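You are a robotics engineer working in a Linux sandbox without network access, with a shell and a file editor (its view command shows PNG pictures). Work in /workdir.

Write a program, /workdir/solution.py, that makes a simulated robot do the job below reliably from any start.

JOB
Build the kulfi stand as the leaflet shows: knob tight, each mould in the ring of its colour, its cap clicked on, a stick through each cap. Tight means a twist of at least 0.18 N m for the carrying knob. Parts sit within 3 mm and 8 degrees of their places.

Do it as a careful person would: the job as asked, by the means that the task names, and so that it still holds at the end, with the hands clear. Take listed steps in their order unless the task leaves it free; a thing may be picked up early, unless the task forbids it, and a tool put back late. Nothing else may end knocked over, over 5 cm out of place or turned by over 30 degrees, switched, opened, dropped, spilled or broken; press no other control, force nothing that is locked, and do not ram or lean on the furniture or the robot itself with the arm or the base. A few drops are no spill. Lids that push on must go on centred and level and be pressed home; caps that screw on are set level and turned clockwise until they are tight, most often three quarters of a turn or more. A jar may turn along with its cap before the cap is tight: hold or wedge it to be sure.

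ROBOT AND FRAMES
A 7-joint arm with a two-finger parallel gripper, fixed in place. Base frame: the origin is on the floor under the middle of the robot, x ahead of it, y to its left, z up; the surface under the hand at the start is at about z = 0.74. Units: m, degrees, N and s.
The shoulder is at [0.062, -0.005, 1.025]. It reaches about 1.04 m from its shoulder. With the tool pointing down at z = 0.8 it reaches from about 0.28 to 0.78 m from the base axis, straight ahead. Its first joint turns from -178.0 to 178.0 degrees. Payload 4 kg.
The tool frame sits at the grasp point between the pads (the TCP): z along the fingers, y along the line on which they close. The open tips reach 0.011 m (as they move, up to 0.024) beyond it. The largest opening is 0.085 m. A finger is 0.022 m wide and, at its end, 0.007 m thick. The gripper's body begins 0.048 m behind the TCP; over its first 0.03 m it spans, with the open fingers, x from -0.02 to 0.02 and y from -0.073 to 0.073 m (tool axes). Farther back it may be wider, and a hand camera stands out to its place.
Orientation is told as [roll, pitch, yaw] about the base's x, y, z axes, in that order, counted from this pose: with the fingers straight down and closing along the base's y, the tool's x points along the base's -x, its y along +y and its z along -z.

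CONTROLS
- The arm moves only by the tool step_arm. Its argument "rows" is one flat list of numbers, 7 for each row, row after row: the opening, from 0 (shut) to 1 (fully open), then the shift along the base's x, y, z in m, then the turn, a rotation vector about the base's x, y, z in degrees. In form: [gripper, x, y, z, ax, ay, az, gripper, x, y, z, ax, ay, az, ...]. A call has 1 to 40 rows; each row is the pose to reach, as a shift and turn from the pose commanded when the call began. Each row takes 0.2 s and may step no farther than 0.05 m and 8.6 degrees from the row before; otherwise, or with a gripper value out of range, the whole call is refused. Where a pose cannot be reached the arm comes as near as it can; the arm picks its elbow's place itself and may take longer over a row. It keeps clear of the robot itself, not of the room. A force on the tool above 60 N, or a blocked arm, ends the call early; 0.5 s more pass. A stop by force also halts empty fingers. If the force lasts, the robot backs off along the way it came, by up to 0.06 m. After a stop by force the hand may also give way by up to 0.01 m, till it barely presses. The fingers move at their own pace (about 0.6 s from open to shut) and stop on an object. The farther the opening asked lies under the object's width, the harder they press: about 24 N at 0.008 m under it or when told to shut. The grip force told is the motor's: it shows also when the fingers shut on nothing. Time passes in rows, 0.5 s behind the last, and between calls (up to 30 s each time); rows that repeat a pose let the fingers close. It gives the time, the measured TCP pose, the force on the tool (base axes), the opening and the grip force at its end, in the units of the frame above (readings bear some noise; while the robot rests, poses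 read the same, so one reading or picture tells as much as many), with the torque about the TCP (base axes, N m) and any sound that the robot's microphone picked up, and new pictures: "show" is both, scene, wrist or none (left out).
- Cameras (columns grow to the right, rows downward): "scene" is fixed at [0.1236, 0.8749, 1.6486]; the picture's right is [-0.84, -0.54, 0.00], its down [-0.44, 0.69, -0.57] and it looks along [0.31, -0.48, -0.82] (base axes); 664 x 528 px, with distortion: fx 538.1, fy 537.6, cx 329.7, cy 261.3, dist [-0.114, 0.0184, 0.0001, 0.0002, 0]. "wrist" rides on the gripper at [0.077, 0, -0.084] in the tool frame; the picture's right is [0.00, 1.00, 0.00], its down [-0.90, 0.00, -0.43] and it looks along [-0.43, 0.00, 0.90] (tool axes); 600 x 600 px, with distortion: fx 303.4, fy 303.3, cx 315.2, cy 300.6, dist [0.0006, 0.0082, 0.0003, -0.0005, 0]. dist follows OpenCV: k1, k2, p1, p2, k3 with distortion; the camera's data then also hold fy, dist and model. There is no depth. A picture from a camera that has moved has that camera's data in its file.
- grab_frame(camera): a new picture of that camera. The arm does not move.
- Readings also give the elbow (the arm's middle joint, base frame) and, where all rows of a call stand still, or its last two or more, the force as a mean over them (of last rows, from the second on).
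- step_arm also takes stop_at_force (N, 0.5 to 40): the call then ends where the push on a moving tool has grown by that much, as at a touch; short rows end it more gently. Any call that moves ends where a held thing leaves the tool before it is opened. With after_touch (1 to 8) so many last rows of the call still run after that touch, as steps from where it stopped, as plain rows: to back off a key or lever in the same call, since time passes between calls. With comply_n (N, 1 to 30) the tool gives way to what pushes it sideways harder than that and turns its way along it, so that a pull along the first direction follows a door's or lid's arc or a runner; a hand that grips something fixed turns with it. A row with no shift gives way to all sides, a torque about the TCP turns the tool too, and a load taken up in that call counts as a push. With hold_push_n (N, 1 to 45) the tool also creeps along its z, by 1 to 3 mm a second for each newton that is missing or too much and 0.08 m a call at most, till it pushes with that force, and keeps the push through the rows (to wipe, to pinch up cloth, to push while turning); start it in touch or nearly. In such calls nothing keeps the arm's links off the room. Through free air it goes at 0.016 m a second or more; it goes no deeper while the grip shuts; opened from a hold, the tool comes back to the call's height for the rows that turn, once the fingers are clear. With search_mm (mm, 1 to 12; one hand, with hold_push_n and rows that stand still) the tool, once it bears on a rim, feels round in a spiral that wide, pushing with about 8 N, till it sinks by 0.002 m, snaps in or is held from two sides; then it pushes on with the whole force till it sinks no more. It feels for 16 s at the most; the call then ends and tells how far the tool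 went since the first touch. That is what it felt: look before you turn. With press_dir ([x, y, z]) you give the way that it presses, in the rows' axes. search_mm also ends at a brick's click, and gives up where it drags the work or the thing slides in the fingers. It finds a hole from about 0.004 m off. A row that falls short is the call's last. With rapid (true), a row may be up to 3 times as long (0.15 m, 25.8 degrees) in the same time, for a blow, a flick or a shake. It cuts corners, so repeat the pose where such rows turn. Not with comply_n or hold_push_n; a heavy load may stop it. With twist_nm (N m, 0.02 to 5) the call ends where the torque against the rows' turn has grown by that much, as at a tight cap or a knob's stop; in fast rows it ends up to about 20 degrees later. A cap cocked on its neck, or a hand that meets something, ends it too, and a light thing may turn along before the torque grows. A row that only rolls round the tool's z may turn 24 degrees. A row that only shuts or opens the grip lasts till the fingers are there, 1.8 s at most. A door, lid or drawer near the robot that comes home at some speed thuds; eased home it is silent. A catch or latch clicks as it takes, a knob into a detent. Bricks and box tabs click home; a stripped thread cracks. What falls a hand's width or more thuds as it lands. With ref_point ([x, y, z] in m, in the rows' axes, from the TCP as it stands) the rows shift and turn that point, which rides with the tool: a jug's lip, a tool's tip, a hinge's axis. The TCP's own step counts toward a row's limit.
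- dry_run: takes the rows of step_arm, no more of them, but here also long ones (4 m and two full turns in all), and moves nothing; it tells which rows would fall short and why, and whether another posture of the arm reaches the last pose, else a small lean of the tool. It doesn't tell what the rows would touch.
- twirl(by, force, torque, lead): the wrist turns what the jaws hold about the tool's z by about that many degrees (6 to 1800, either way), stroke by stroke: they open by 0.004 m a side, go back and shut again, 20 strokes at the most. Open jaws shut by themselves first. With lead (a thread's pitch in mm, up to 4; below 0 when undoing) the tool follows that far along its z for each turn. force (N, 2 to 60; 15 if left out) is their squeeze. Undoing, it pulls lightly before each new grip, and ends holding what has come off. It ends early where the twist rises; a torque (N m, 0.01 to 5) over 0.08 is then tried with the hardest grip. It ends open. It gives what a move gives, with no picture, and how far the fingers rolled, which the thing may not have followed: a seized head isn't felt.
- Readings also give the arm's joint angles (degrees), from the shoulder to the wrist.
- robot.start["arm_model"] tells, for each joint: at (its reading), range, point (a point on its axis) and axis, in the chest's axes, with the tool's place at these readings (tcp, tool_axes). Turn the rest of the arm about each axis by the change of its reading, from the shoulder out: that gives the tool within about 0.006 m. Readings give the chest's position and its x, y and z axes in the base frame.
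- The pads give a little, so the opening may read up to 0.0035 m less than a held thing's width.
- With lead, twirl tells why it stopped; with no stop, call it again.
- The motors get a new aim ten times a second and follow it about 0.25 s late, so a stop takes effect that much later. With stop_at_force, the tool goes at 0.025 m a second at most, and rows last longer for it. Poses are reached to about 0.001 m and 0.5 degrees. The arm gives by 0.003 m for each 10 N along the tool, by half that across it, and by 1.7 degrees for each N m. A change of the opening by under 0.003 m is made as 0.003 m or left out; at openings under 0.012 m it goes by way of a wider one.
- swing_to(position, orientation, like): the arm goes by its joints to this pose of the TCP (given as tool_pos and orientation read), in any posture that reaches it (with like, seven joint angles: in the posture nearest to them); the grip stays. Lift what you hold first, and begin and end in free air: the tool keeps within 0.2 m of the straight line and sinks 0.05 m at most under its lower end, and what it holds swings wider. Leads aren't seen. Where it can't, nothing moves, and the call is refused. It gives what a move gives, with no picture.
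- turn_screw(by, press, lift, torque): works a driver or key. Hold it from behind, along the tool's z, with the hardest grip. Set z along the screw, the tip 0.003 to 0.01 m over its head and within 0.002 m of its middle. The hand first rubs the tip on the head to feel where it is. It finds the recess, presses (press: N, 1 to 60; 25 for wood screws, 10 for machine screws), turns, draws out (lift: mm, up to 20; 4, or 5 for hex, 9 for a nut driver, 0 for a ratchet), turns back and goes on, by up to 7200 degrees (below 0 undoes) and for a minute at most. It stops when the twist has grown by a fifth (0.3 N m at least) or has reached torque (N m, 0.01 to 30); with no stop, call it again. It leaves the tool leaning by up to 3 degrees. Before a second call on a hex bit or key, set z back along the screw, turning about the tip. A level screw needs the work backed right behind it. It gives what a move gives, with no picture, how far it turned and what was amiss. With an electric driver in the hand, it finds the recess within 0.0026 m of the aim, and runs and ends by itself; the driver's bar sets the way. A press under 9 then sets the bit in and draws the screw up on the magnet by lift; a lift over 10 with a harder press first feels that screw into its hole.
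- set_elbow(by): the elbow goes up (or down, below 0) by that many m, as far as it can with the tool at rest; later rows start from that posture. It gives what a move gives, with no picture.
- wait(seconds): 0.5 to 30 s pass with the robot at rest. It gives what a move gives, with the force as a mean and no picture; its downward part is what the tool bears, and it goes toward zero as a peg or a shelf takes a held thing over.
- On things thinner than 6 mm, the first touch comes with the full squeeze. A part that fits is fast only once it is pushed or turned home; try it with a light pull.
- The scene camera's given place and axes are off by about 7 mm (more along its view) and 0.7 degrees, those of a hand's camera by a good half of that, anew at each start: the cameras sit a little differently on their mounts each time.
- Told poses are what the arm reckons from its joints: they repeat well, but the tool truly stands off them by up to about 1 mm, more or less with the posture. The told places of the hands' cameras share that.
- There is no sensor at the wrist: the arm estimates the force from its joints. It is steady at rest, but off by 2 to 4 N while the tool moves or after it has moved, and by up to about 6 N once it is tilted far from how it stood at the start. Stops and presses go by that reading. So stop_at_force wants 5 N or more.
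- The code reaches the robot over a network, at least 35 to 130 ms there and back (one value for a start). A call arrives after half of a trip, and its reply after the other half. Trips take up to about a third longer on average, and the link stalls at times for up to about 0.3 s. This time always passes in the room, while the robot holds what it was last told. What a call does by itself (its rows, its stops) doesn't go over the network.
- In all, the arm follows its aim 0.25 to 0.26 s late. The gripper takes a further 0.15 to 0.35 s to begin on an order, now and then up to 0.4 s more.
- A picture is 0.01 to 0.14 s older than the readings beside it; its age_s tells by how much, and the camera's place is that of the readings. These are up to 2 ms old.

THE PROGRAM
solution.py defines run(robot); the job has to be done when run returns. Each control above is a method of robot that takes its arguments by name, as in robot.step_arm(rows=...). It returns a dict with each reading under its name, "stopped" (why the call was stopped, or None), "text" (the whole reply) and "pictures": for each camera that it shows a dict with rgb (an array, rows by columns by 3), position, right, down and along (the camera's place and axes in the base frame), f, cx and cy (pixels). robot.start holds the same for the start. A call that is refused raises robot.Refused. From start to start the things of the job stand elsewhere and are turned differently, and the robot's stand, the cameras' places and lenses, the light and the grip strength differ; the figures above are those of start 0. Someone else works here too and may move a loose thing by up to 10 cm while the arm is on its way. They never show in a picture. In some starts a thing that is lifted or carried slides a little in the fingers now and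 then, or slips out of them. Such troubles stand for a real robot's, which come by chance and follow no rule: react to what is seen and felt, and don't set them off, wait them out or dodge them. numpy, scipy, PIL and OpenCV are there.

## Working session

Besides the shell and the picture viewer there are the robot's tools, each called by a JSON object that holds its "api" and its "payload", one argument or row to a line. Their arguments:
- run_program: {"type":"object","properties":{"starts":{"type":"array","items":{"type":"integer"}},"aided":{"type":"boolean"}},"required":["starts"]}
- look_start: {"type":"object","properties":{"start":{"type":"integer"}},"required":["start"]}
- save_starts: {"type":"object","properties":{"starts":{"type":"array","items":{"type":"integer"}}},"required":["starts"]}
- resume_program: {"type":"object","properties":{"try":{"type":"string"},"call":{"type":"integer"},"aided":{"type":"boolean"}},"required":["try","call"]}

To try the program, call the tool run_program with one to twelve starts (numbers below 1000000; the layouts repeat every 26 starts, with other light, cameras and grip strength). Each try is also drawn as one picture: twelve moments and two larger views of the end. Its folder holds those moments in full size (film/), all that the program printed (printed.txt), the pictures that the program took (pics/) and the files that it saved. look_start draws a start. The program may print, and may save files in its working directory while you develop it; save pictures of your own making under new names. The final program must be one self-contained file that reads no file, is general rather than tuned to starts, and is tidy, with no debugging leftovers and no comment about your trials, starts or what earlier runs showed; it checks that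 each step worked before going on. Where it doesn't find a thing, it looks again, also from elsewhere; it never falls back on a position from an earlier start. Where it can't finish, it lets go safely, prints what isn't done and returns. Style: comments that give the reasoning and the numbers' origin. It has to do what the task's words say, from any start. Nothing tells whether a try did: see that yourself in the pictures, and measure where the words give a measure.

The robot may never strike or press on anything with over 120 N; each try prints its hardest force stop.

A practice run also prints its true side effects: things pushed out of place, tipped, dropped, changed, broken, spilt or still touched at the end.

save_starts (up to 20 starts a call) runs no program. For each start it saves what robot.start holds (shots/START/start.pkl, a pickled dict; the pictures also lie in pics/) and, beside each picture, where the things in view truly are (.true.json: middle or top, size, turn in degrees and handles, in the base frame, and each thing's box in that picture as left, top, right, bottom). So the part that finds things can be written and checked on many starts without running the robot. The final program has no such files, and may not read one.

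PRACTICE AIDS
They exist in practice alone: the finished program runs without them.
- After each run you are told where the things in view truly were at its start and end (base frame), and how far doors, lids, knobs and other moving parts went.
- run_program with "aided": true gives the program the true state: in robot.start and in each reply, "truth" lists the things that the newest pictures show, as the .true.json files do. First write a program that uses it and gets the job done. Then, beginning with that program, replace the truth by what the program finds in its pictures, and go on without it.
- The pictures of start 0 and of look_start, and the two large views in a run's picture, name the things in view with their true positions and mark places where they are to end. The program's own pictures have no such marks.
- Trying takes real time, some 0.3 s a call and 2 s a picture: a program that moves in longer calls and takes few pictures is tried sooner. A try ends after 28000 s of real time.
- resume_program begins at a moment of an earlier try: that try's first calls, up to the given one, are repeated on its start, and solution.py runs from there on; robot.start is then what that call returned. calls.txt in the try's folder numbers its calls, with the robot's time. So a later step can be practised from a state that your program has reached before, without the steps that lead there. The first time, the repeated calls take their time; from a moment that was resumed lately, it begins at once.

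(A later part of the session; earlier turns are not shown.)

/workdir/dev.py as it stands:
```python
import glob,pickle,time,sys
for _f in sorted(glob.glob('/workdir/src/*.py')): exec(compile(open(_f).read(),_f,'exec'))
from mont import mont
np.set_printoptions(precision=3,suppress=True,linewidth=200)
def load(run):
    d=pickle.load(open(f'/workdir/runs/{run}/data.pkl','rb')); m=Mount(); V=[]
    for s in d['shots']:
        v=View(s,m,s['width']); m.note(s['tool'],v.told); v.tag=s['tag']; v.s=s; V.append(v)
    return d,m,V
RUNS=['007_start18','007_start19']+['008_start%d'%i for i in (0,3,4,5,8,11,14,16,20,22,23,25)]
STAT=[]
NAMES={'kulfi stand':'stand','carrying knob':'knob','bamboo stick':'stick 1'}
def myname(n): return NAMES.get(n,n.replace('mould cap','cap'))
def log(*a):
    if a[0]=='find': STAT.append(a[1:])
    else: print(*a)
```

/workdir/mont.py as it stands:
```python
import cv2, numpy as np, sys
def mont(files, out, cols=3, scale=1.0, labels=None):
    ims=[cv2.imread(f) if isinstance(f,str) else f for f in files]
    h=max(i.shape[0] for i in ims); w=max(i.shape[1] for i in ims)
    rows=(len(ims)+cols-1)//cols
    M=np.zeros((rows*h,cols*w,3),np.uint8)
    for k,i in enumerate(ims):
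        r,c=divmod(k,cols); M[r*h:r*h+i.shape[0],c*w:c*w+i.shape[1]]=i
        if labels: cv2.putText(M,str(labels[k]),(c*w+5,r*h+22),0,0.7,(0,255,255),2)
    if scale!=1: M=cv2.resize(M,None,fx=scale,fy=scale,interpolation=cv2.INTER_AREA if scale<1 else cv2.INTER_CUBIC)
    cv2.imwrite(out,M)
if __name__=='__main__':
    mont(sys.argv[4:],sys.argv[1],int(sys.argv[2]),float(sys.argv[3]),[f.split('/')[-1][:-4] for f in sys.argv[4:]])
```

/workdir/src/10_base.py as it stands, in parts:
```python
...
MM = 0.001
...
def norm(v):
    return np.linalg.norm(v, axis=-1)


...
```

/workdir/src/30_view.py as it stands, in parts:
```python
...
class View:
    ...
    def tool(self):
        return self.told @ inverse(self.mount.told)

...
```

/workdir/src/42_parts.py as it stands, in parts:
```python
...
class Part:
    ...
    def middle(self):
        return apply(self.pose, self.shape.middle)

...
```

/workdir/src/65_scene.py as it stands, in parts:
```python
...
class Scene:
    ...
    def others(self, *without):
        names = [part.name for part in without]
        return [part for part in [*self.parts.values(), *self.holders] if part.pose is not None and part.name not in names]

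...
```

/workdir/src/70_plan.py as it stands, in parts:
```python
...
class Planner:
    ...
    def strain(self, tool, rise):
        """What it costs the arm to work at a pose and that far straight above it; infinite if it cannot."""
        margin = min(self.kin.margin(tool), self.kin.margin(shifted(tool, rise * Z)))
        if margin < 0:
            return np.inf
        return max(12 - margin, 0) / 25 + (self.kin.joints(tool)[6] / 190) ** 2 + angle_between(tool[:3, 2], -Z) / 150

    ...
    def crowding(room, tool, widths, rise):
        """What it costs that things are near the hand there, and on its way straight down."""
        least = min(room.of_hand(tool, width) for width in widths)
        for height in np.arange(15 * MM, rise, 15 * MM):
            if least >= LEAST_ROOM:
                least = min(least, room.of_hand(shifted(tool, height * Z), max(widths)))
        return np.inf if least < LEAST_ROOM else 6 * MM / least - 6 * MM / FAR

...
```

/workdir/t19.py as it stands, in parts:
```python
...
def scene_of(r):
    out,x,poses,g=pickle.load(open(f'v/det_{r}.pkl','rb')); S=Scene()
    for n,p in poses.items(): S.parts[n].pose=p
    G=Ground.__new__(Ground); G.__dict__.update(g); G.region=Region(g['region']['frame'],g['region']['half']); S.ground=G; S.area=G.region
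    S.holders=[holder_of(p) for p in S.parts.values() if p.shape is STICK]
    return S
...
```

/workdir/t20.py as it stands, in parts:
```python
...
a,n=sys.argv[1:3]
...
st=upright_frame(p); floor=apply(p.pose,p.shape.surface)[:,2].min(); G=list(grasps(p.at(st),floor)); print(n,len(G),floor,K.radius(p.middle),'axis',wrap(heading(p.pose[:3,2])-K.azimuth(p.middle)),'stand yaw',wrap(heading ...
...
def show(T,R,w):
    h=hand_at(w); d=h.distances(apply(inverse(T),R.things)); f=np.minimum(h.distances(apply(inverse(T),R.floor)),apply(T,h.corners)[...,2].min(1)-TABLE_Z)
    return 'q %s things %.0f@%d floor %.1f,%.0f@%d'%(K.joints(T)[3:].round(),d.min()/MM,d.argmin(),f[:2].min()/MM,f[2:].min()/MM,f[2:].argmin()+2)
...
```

```bash
cd /workdir && cat >> t20.py <<'EOF'
if len(sys.argv)>4:
  for g in G:
    if g.slant==float(sys.argv[4]) and np.isfinite(P.strain(st@g.tool,.045)):
      print(g.tool[:3,3]/MM,g.cost)
      for s in seats[:4]:
        T=s@g.tool; print('    ',P.strain(T,rise),show(T,R2,g.width),P.crowding(R2,T,(g.width,g.width+LET_GO),rise))
EOF
export OMP_NUM_THREADS=1 OPENBLAS_NUM_THREADS=1; python t20.py 0 'drip dish' 0 -30 | tail -n +11;  python t20.py 0 'drip dish' 0 45 | tail -n +11; python - <<'EOF'
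from dev import *
d,m,V=load('008_start5'); mont([V[1].rgb[...,::-1],V[2].rgb[...,::-1]],'v/a.png',2)
EOF
```

```text
[ 0.033 -0.    31.227] 2.1904778464414494
     0.6313253578993983 q [92. 54. 22. 96.] things -6@7 floor 13.3,19@2 inf
     0.3670998369223657 q [ 74. -40.  48. -78.] things -10@10 floor 13.3,19@2 inf
     inf q [  0. -13. 119. -26.] things -6@6 floor 13.3,19@3 inf
     inf q [  3.  24. 108.  55.] things -3@5 floor 13.3,19@3 inf
[-6.967  0.    31.227] 1.7069920150049782
     0.6287238689710404 q [93. 55. 21. 93.] things -6@7 floor 13.3,19@2 inf
     0.363895751962804 q [ 74. -40.  48. -77.] things -10@10 floor 13.3,19@2 inf
     inf q [  0. -13. 119. -26.] things -6@4 floor 13.3,19@3 inf
     inf q [  0.  24. 110.  55.] things 3@5 floor 13.3,19@3 inf
[-9.924  0.    29.424] 2.083526855785631
     inf q [ 104.  112.   31. -148.] things -5@6 floor 13.0,18@3 inf
     0.7336104689129153 q [ 77. -60.  54. 125.] things -6@10 floor 13.0,18@3 inf
     inf q [  0. -19. 129. 152.] things -7@5 floor 13.0,18@2 inf
     inf q [   0.   35.  117. -125.] things 5@0 floor 13.0,18@2 inf
[-9.924  0.    34.424] 3.6477780378441858
     inf q [ 104.  112.   30. -147.] things -5@6 floor 18.0,20@2 inf
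     0.7302035888600633 q [ 77. -60.  54. 125.] things -7@5 floor 18.0,20@2 inf
     inf q [  0. -19. 130. 152.] things -7@5 floor 18.0,20@2 inf
     inf q [   0.   36.  117. -125.] things 5@1 floor 18.0,20@2 inf
[-0.    -9.924 29.424] 2.083526855785631
     0.7336104689129153 q [ 77. -60.  54. 125.] things -6@10 floor 13.0,18@3 inf
     inf q [  0. -19. 129. 152.] things -7@5 floor 13.0,18@2 inf
     inf q [   0.   35.  117. -125.] things 5@0 floor 13.0,18@2 inf
     inf q [ 104.  112.   31. -148.] things -5@6 floor 13.0,18@3 inf
[-0.    -9.924 34.424] 3.6477780378441858
     0.7302035888600633 q [ 77. -60.  54. 125.] things -7@5 floor 18.0,20@2 inf
     inf q [  0. -19. 130. 152.] things -7@5 floor 18.0,20@2 inf
     inf q [   0.   36.  117. -125.] things 5@1 floor 18.0,20@2 inf
     inf q [ 104.  112.   30. -147.] things -5@6 floor 18.0,20@2 inf
```

View /workdir/v/a.png

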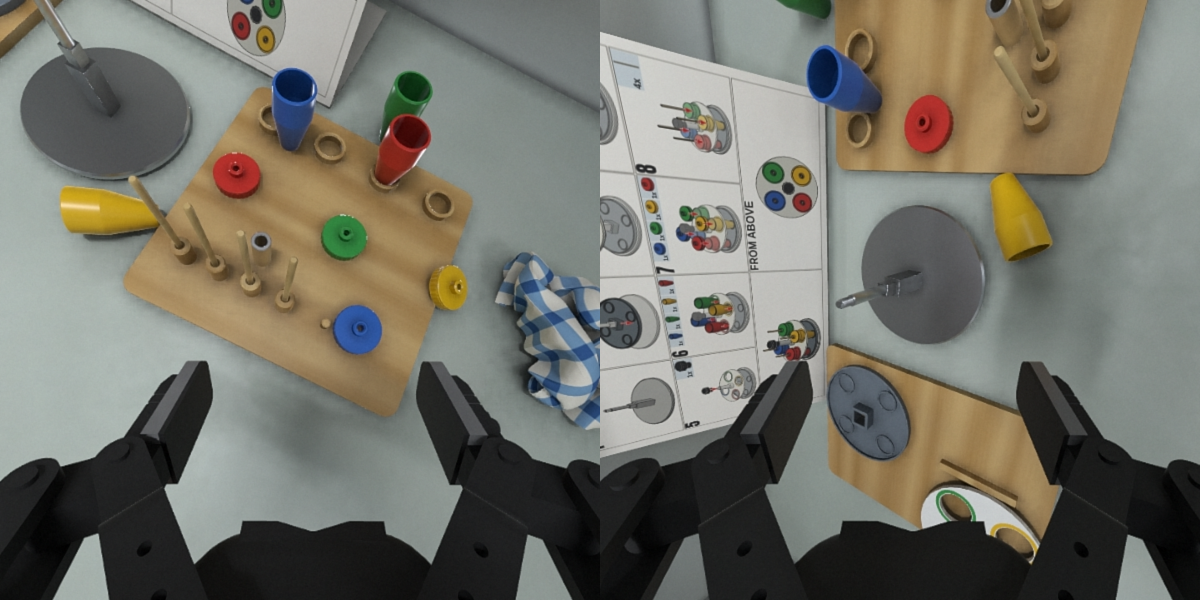

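```bash
cd /workdir && python mont.py v/a.png 4 1.3 v/g_008_start{0,11,5,8,3,4,14,16,20,22,23,25}.png
```

```text
(no output)
```

View /workdir/v/a.png

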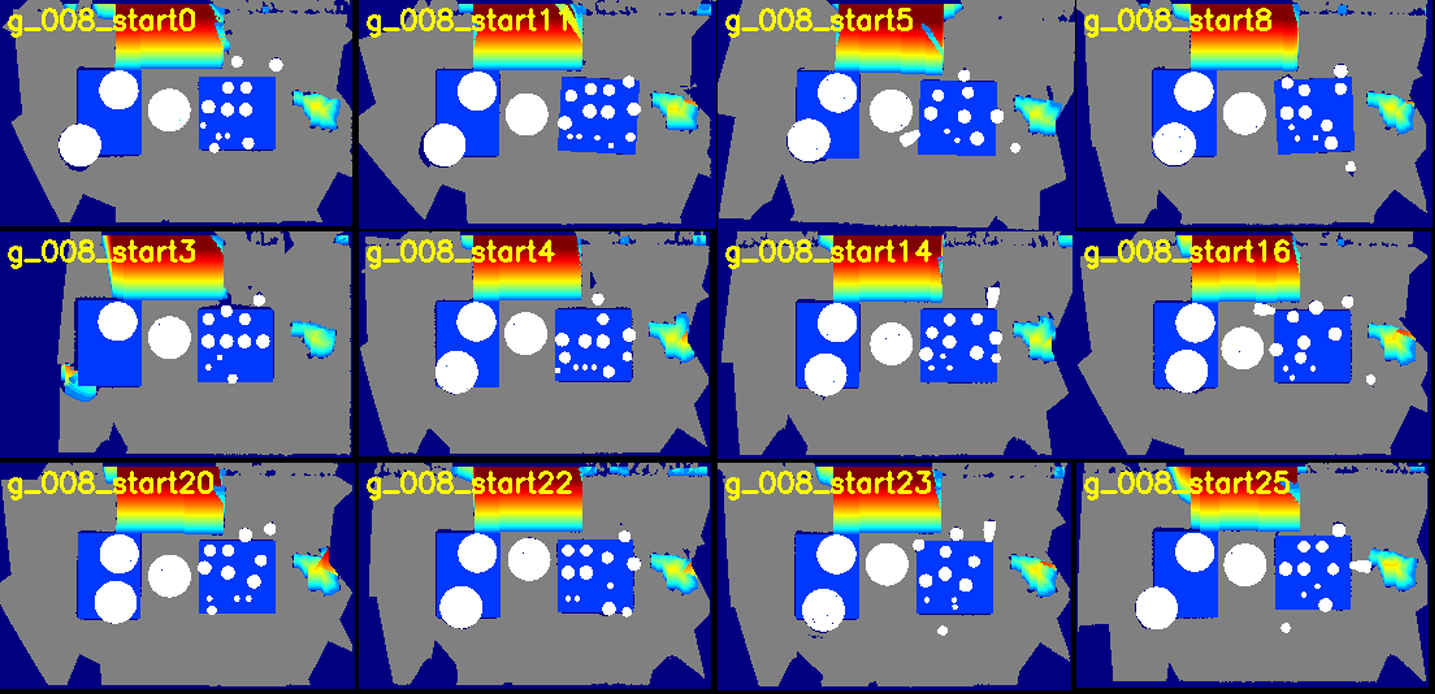

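```bash
cd /workdir && python - <<'EOF'
from t19 import *
S=scene_of('008_start0')
for p in S.others(): print(p.name,p.middle,round(p.tilt,1))
c=S.ground.clutter; print(c[norm(c[:,:2]-S.stand.middle[:2])<0.1])
EOF
```

```text
stand [0.628 0.312 0.805] 0.0
drip dish [0.706 0.505 0.758] 0.0
holder plate [0.493 0.656 0.764] 10.6
spacer tube [0.57  0.181 0.772] 0.0
knob [0.483 0.138 0.766] 0.0
blue mould [0.715 0.087 0.787] 0.0
green mould [0.814 0.052 0.777] 0.0
yellow mould [0.501 0.008 0.787] 0.0
red mould [0.715 0.017 0.787] 0.0
blue cap [0.63  0.017 0.76 ] 0.0
green cap [0.63  0.087 0.76 ] 0.0
yellow cap [ 0.802 -0.099  0.75 ] 0.0
red cap [0.641 0.161 0.76 ] 0.0
stick 1 [0.53  0.087 0.812] 0.1
stick 2 [0.525 0.121 0.813] 0.2
stick 3 [0.53  0.087 0.812] 0.3
stick 4 [0.53  0.122 0.812] 0.2
holder [0.53  0.087 0.763] 0.0
holder [0.525 0.121 0.763] 0.0
holder [0.53  0.087 0.763] 0.0
holder [0.53  0.122 0.763] 0.0
[[0.555 0.29  0.754]
 [0.555 0.295 0.754]
 [0.555 0.3   0.754]
 [0.555 0.305 0.754]
 [0.555 0.31  0.754]
 [0.555 0.315 0.754]
 [0.555 0.32  0.754]
 [0.56  0.285 0.754]
 [0.56  0.29  0.762]
 [0.56  0.295 0.762]
 [0.56  0.3   0.762]
 [0.56  0.305 0.762]
 [0.56  0.31  0.762]
 [0.56  0.315 0.762]
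 [0.56  0.32  0.762]
 [0.565 0.275 0.754]
 [0.565 0.28  0.754]
 [0.565 0.285 0.762]
 [0.565 0.29  0.769]
 [0.565 0.295 0.769]
 [0.565 0.3   0.769]
 [0.565 0.305 0.769]
 [0.565 0.31  0.769]
 [0.565 0.315 0.769]
 [0.565 0.32  0.769]
 [0.57  0.27  0.754]
 [0.57  0.275 0.762]
 [0.57  0.28  0.762]
 [0.57  0.285 0.769]
 [0.57  0.29  0.776]
 [0.57  0.295 0.776]
 [0.57  0.3   0.776]
 [0.57  0.305 0.776]
 [0.57  0.31  0.776]
 [0.57  0.315 0.776]
 [0.57  0.32  0.776]
 [0.575 0.265 0.754]
 [0.575 0.27  0.762]
 [0.575 0.275 0.769]
 [0.575 0.28  0.769]
 [0.575 0.285 0.776]
 [0.575 0.29  0.783]
 [0.575 0.295 0.783]
 [0.575 0.3   0.783]
 [0.575 0.305 0.783]
 [0.575 0.31  0.783]
 [0.575 0.315 0.783]
 [0.575 0.32  0.783]
 [0.58  0.26  0.754]
 [0.58  0.265 0.762]
 [0.58  0.27  0.769]
 [0.58  0.275 0.776]
 [0.58  0.28  0.776]
 [0.58  0.285 0.783]
 [0.58  0.29  0.791]
 [0.58  0.295 0.791]
 [0.58  0.3   0.791]
 [0.58  0.305 0.791]
 [0.58  0.31  0.791]
 [0.58  0.315 0.791]
 [0.58  0.32  0.791]
 [0.585 0.255 0.754]
 [0.585 0.26  0.762]
 [0.585 0.265 0.769]
 [0.585 0.27  0.776]
 [0.585 0.275 0.783]
 [0.585 0.28  0.783]
 [0.585 0.285 0.791]
 [0.585 0.29  0.798]
 [0.585 0.295 0.798]
 [0.585 0.3   0.798]
 [0.585 0.305 0.798]
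 [0.585 0.31  0.798]
 [0.585 0.315 0.798]
 [0.59  0.255 0.762]
 [0.59  0.26  0.769]
 [0.59  0.265 0.776]
 [0.59  0.27  0.783]
 [0.59  0.275 0.791]
 [0.59  0.28  0.791]
 [0.59  0.285 0.798]
 [0.59  0.29  0.805]
 [0.59  0.295 0.805]
 [0.59  0.3   0.805]
 [0.59  0.305 0.805]
 [0.59  0.31  0.805]
 [0.59  0.315 0.805]
 [0.595 0.25  0.754]
 [0.595 0.255 0.769]
 [0.595 0.26  0.776]
 [0.595 0.265 0.783]
 [0.595 0.27  0.791]
 [0.595 0.275 0.798]
 [0.595 0.28  0.798]
 [0.595 0.285 0.805]
 [0.595 0.29  0.812]
 [0.595 0.295 0.812]
 [0.595 0.3   0.812]
 [0.595 0.305 0.812]
 [0.595 0.31  0.812]
 [0.595 0.315 0.812]
 [0.6   0.25  0.762]
 [0.6   0.255 0.776]
 [0.6   0.26  0.783]
 [0.6   0.265 0.791]
 [0.6   0.27  0.798]
 [0.6   0.275 0.805]
 [0.6   0.28  0.805]
 [0.6   0.285 0.812]
 [0.6   0.29  0.82 ]
 [0.6   0.295 0.82 ]
 [0.6   0.3   0.82 ]
 [0.6   0.305 0.82 ]
 [0.6   0.31  0.82 ]
 [0.605 0.245 0.754]
 [0.605 0.25  0.769]
 [0.605 0.255 0.783]
 [0.605 0.26  0.791]
 [0.605 0.265 0.798]
 [0.605 0.27  0.805]
 [0.605 0.275 0.812]
 [0.605 0.28  0.812]
 [0.605 0.285 0.82 ]
 [0.605 0.29  0.827]
 [0.605 0.295 0.827]
 [0.605 0.3   0.827]
 [0.605 0.305 0.827]
 [0.605 0.31  0.827]
 [0.61  0.245 0.762]
 [0.61  0.25  0.776]
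 [0.61  0.255 0.79 ]
 [0.61  0.26  0.798]
 [0.61  0.265 0.805]
 [0.61  0.27  0.812]
 [0.61  0.275 0.82 ]
 [0.61  0.28  0.82 ]
 [0.61  0.285 0.827]
 [0.61  0.29  0.834]
 [0.61  0.295 0.834]
 [0.61  0.3   0.834]
 [0.61  0.305 0.834]
 [0.615 0.245 0.769]
 [0.615 0.25  0.783]
 [0.615 0.255 0.798]
 [0.615 0.26  0.8  ]
 [0.615 0.265 0.81 ]
 [0.615 0.27  0.82 ]
 [0.615 0.275 0.827]
 [0.615 0.28  0.827]
 [0.615 0.285 0.834]
 [0.615 0.29  0.842]
 [0.615 0.295 0.842]
 [0.615 0.3   0.842]
 [0.615 0.305 0.842]
 [0.62  0.245 0.776]
 [0.62  0.25  0.79 ]
 [0.62  0.255 0.79 ]
 [0.62  0.26  0.8  ]
 [0.62  0.265 0.81 ]
 [0.62  0.27  0.82 ]
 [0.62  0.275 0.83 ]
 [0.62  0.28  0.83 ]
 [0.62  0.285 0.84 ]
 [0.62  0.29  0.849]
 [0.62  0.295 0.849]
 [0.62  0.3   0.849]
 [0.62  0.305 0.849]
 [0.625 0.245 0.78 ]
 [0.625 0.25  0.78 ]
 [0.625 0.255 0.79 ]
 [0.625 0.26  0.8  ]
 [0.625 0.265 0.81 ]
 [0.625 0.27  0.82 ]
 [0.625 0.275 0.82 ]
 [0.625 0.28  0.83 ]
 [0.625 0.285 0.84 ]
 [0.625 0.29  0.84 ]
 [0.625 0.295 0.85 ]
 [0.625 0.3   0.85 ]
 [0.63  0.245 0.77 ]
 [0.63  0.25  0.78 ]
 [0.63  0.255 0.79 ]
 [0.63  0.26  0.8  ]
 [0.63  0.265 0.81 ]
 [0.63  0.27  0.81 ]
 [0.63  0.275 0.82 ]
 [0.63  0.28  0.83 ]
 [0.63  0.285 0.83 ]
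 [0.63  0.29  0.84 ]
 [0.63  0.295 0.84 ]
 [0.63  0.3   0.85 ]
 [0.635 0.245 0.77 ]
 [0.635 0.25  0.78 ]
 [0.635 0.255 0.79 ]
 [0.635 0.26  0.8  ]
 [0.635 0.265 0.8  ]
 [0.635 0.27  0.81 ]
 [0.635 0.275 0.81 ]
 [0.635 0.28  0.82 ]
 [0.635 0.285 0.83 ]
 [0.635 0.29  0.83 ]
 [0.635 0.295 0.84 ]
 [0.64  0.245 0.77 ]
 [0.64  0.25  0.78 ]
 [0.64  0.255 0.79 ]
 [0.64  0.26  0.79 ]
 [0.64  0.265 0.8  ]
 [0.64  0.27  0.8  ]
 [0.64  0.275 0.81 ]
 [0.64  0.28  0.82 ]
 [0.64  0.285 0.82 ]
 [0.64  0.29  0.83 ]
 [0.64  0.295 0.83 ]
 [0.645 0.245 0.77 ]
 [0.645 0.25  0.78 ]
 [0.645 0.255 0.78 ]
 [0.645 0.26  0.79 ]
 [0.645 0.265 0.79 ]
 [0.645 0.27  0.8  ]
 [0.645 0.275 0.81 ]
 [0.645 0.28  0.81 ]
 [0.645 0.285 0.82 ]
 [0.645 0.29  0.82 ]
 [0.645 0.295 0.83 ]
 [0.65  0.245 0.77 ]
 [0.65  0.25  0.77 ]
 [0.65  0.255 0.78 ]
 [0.65  0.26  0.78 ]
 [0.65  0.265 0.79 ]
 [0.65  0.27  0.8  ]
 [0.65  0.275 0.8  ]
 [0.65  0.28  0.81 ]
 [0.65  0.285 0.81 ]
 [0.65  0.29  0.82 ]
 [0.655 0.245 0.76 ]
 [0.655 0.25  0.77 ]
 [0.655 0.255 0.77 ]
 [0.655 0.26  0.78 ]
 [0.655 0.265 0.79 ]
 [0.655 0.27  0.79 ]
 [0.655 0.275 0.8  ]
 [0.655 0.28  0.8  ]
 [0.655 0.285 0.81 ]
 [0.655 0.29  0.83 ]
 [0.66  0.245 0.76 ]
 [0.66  0.25  0.76 ]
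 [0.66  0.255 0.77 ]
 [0.66  0.26  0.78 ]
 [0.66  0.265 0.78 ]
 [0.66  0.27  0.79 ]
 [0.66  0.275 0.79 ]
 [0.66  0.28  0.8  ]
 [0.66  0.285 0.81 ]
 [0.665 0.25  0.76 ]
 [0.665 0.255 0.77 ]
 [0.665 0.26  0.77 ]
 [0.665 0.265 0.78 ]
 [0.665 0.27  0.78 ]
 [0.665 0.275 0.79 ]
 [0.665 0.28  0.8  ]
 [0.665 0.285 0.82 ]
 [0.67  0.25  0.76 ]
 [0.67  0.255 0.76 ]
 [0.67  0.26  0.77 ]
 [0.67  0.265 0.77 ]
 [0.67  0.27  0.78 ]
 [0.67  0.275 0.79 ]
 [0.67  0.28  0.81 ]
 [0.675 0.255 0.76 ]
 [0.675 0.26  0.76 ]
 [0.675 0.265 0.77 ]
 [0.675 0.27  0.77 ]
 [0.675 0.275 0.8  ]
 [0.675 0.28  0.77 ]
 [0.68  0.255 0.76 ]
 [0.68  0.26  0.76 ]
 [0.68  0.265 0.76 ]
 [0.68  0.27  0.76 ]
 [0.68  0.275 0.79 ]
 [0.68  0.28  0.77 ]]
```

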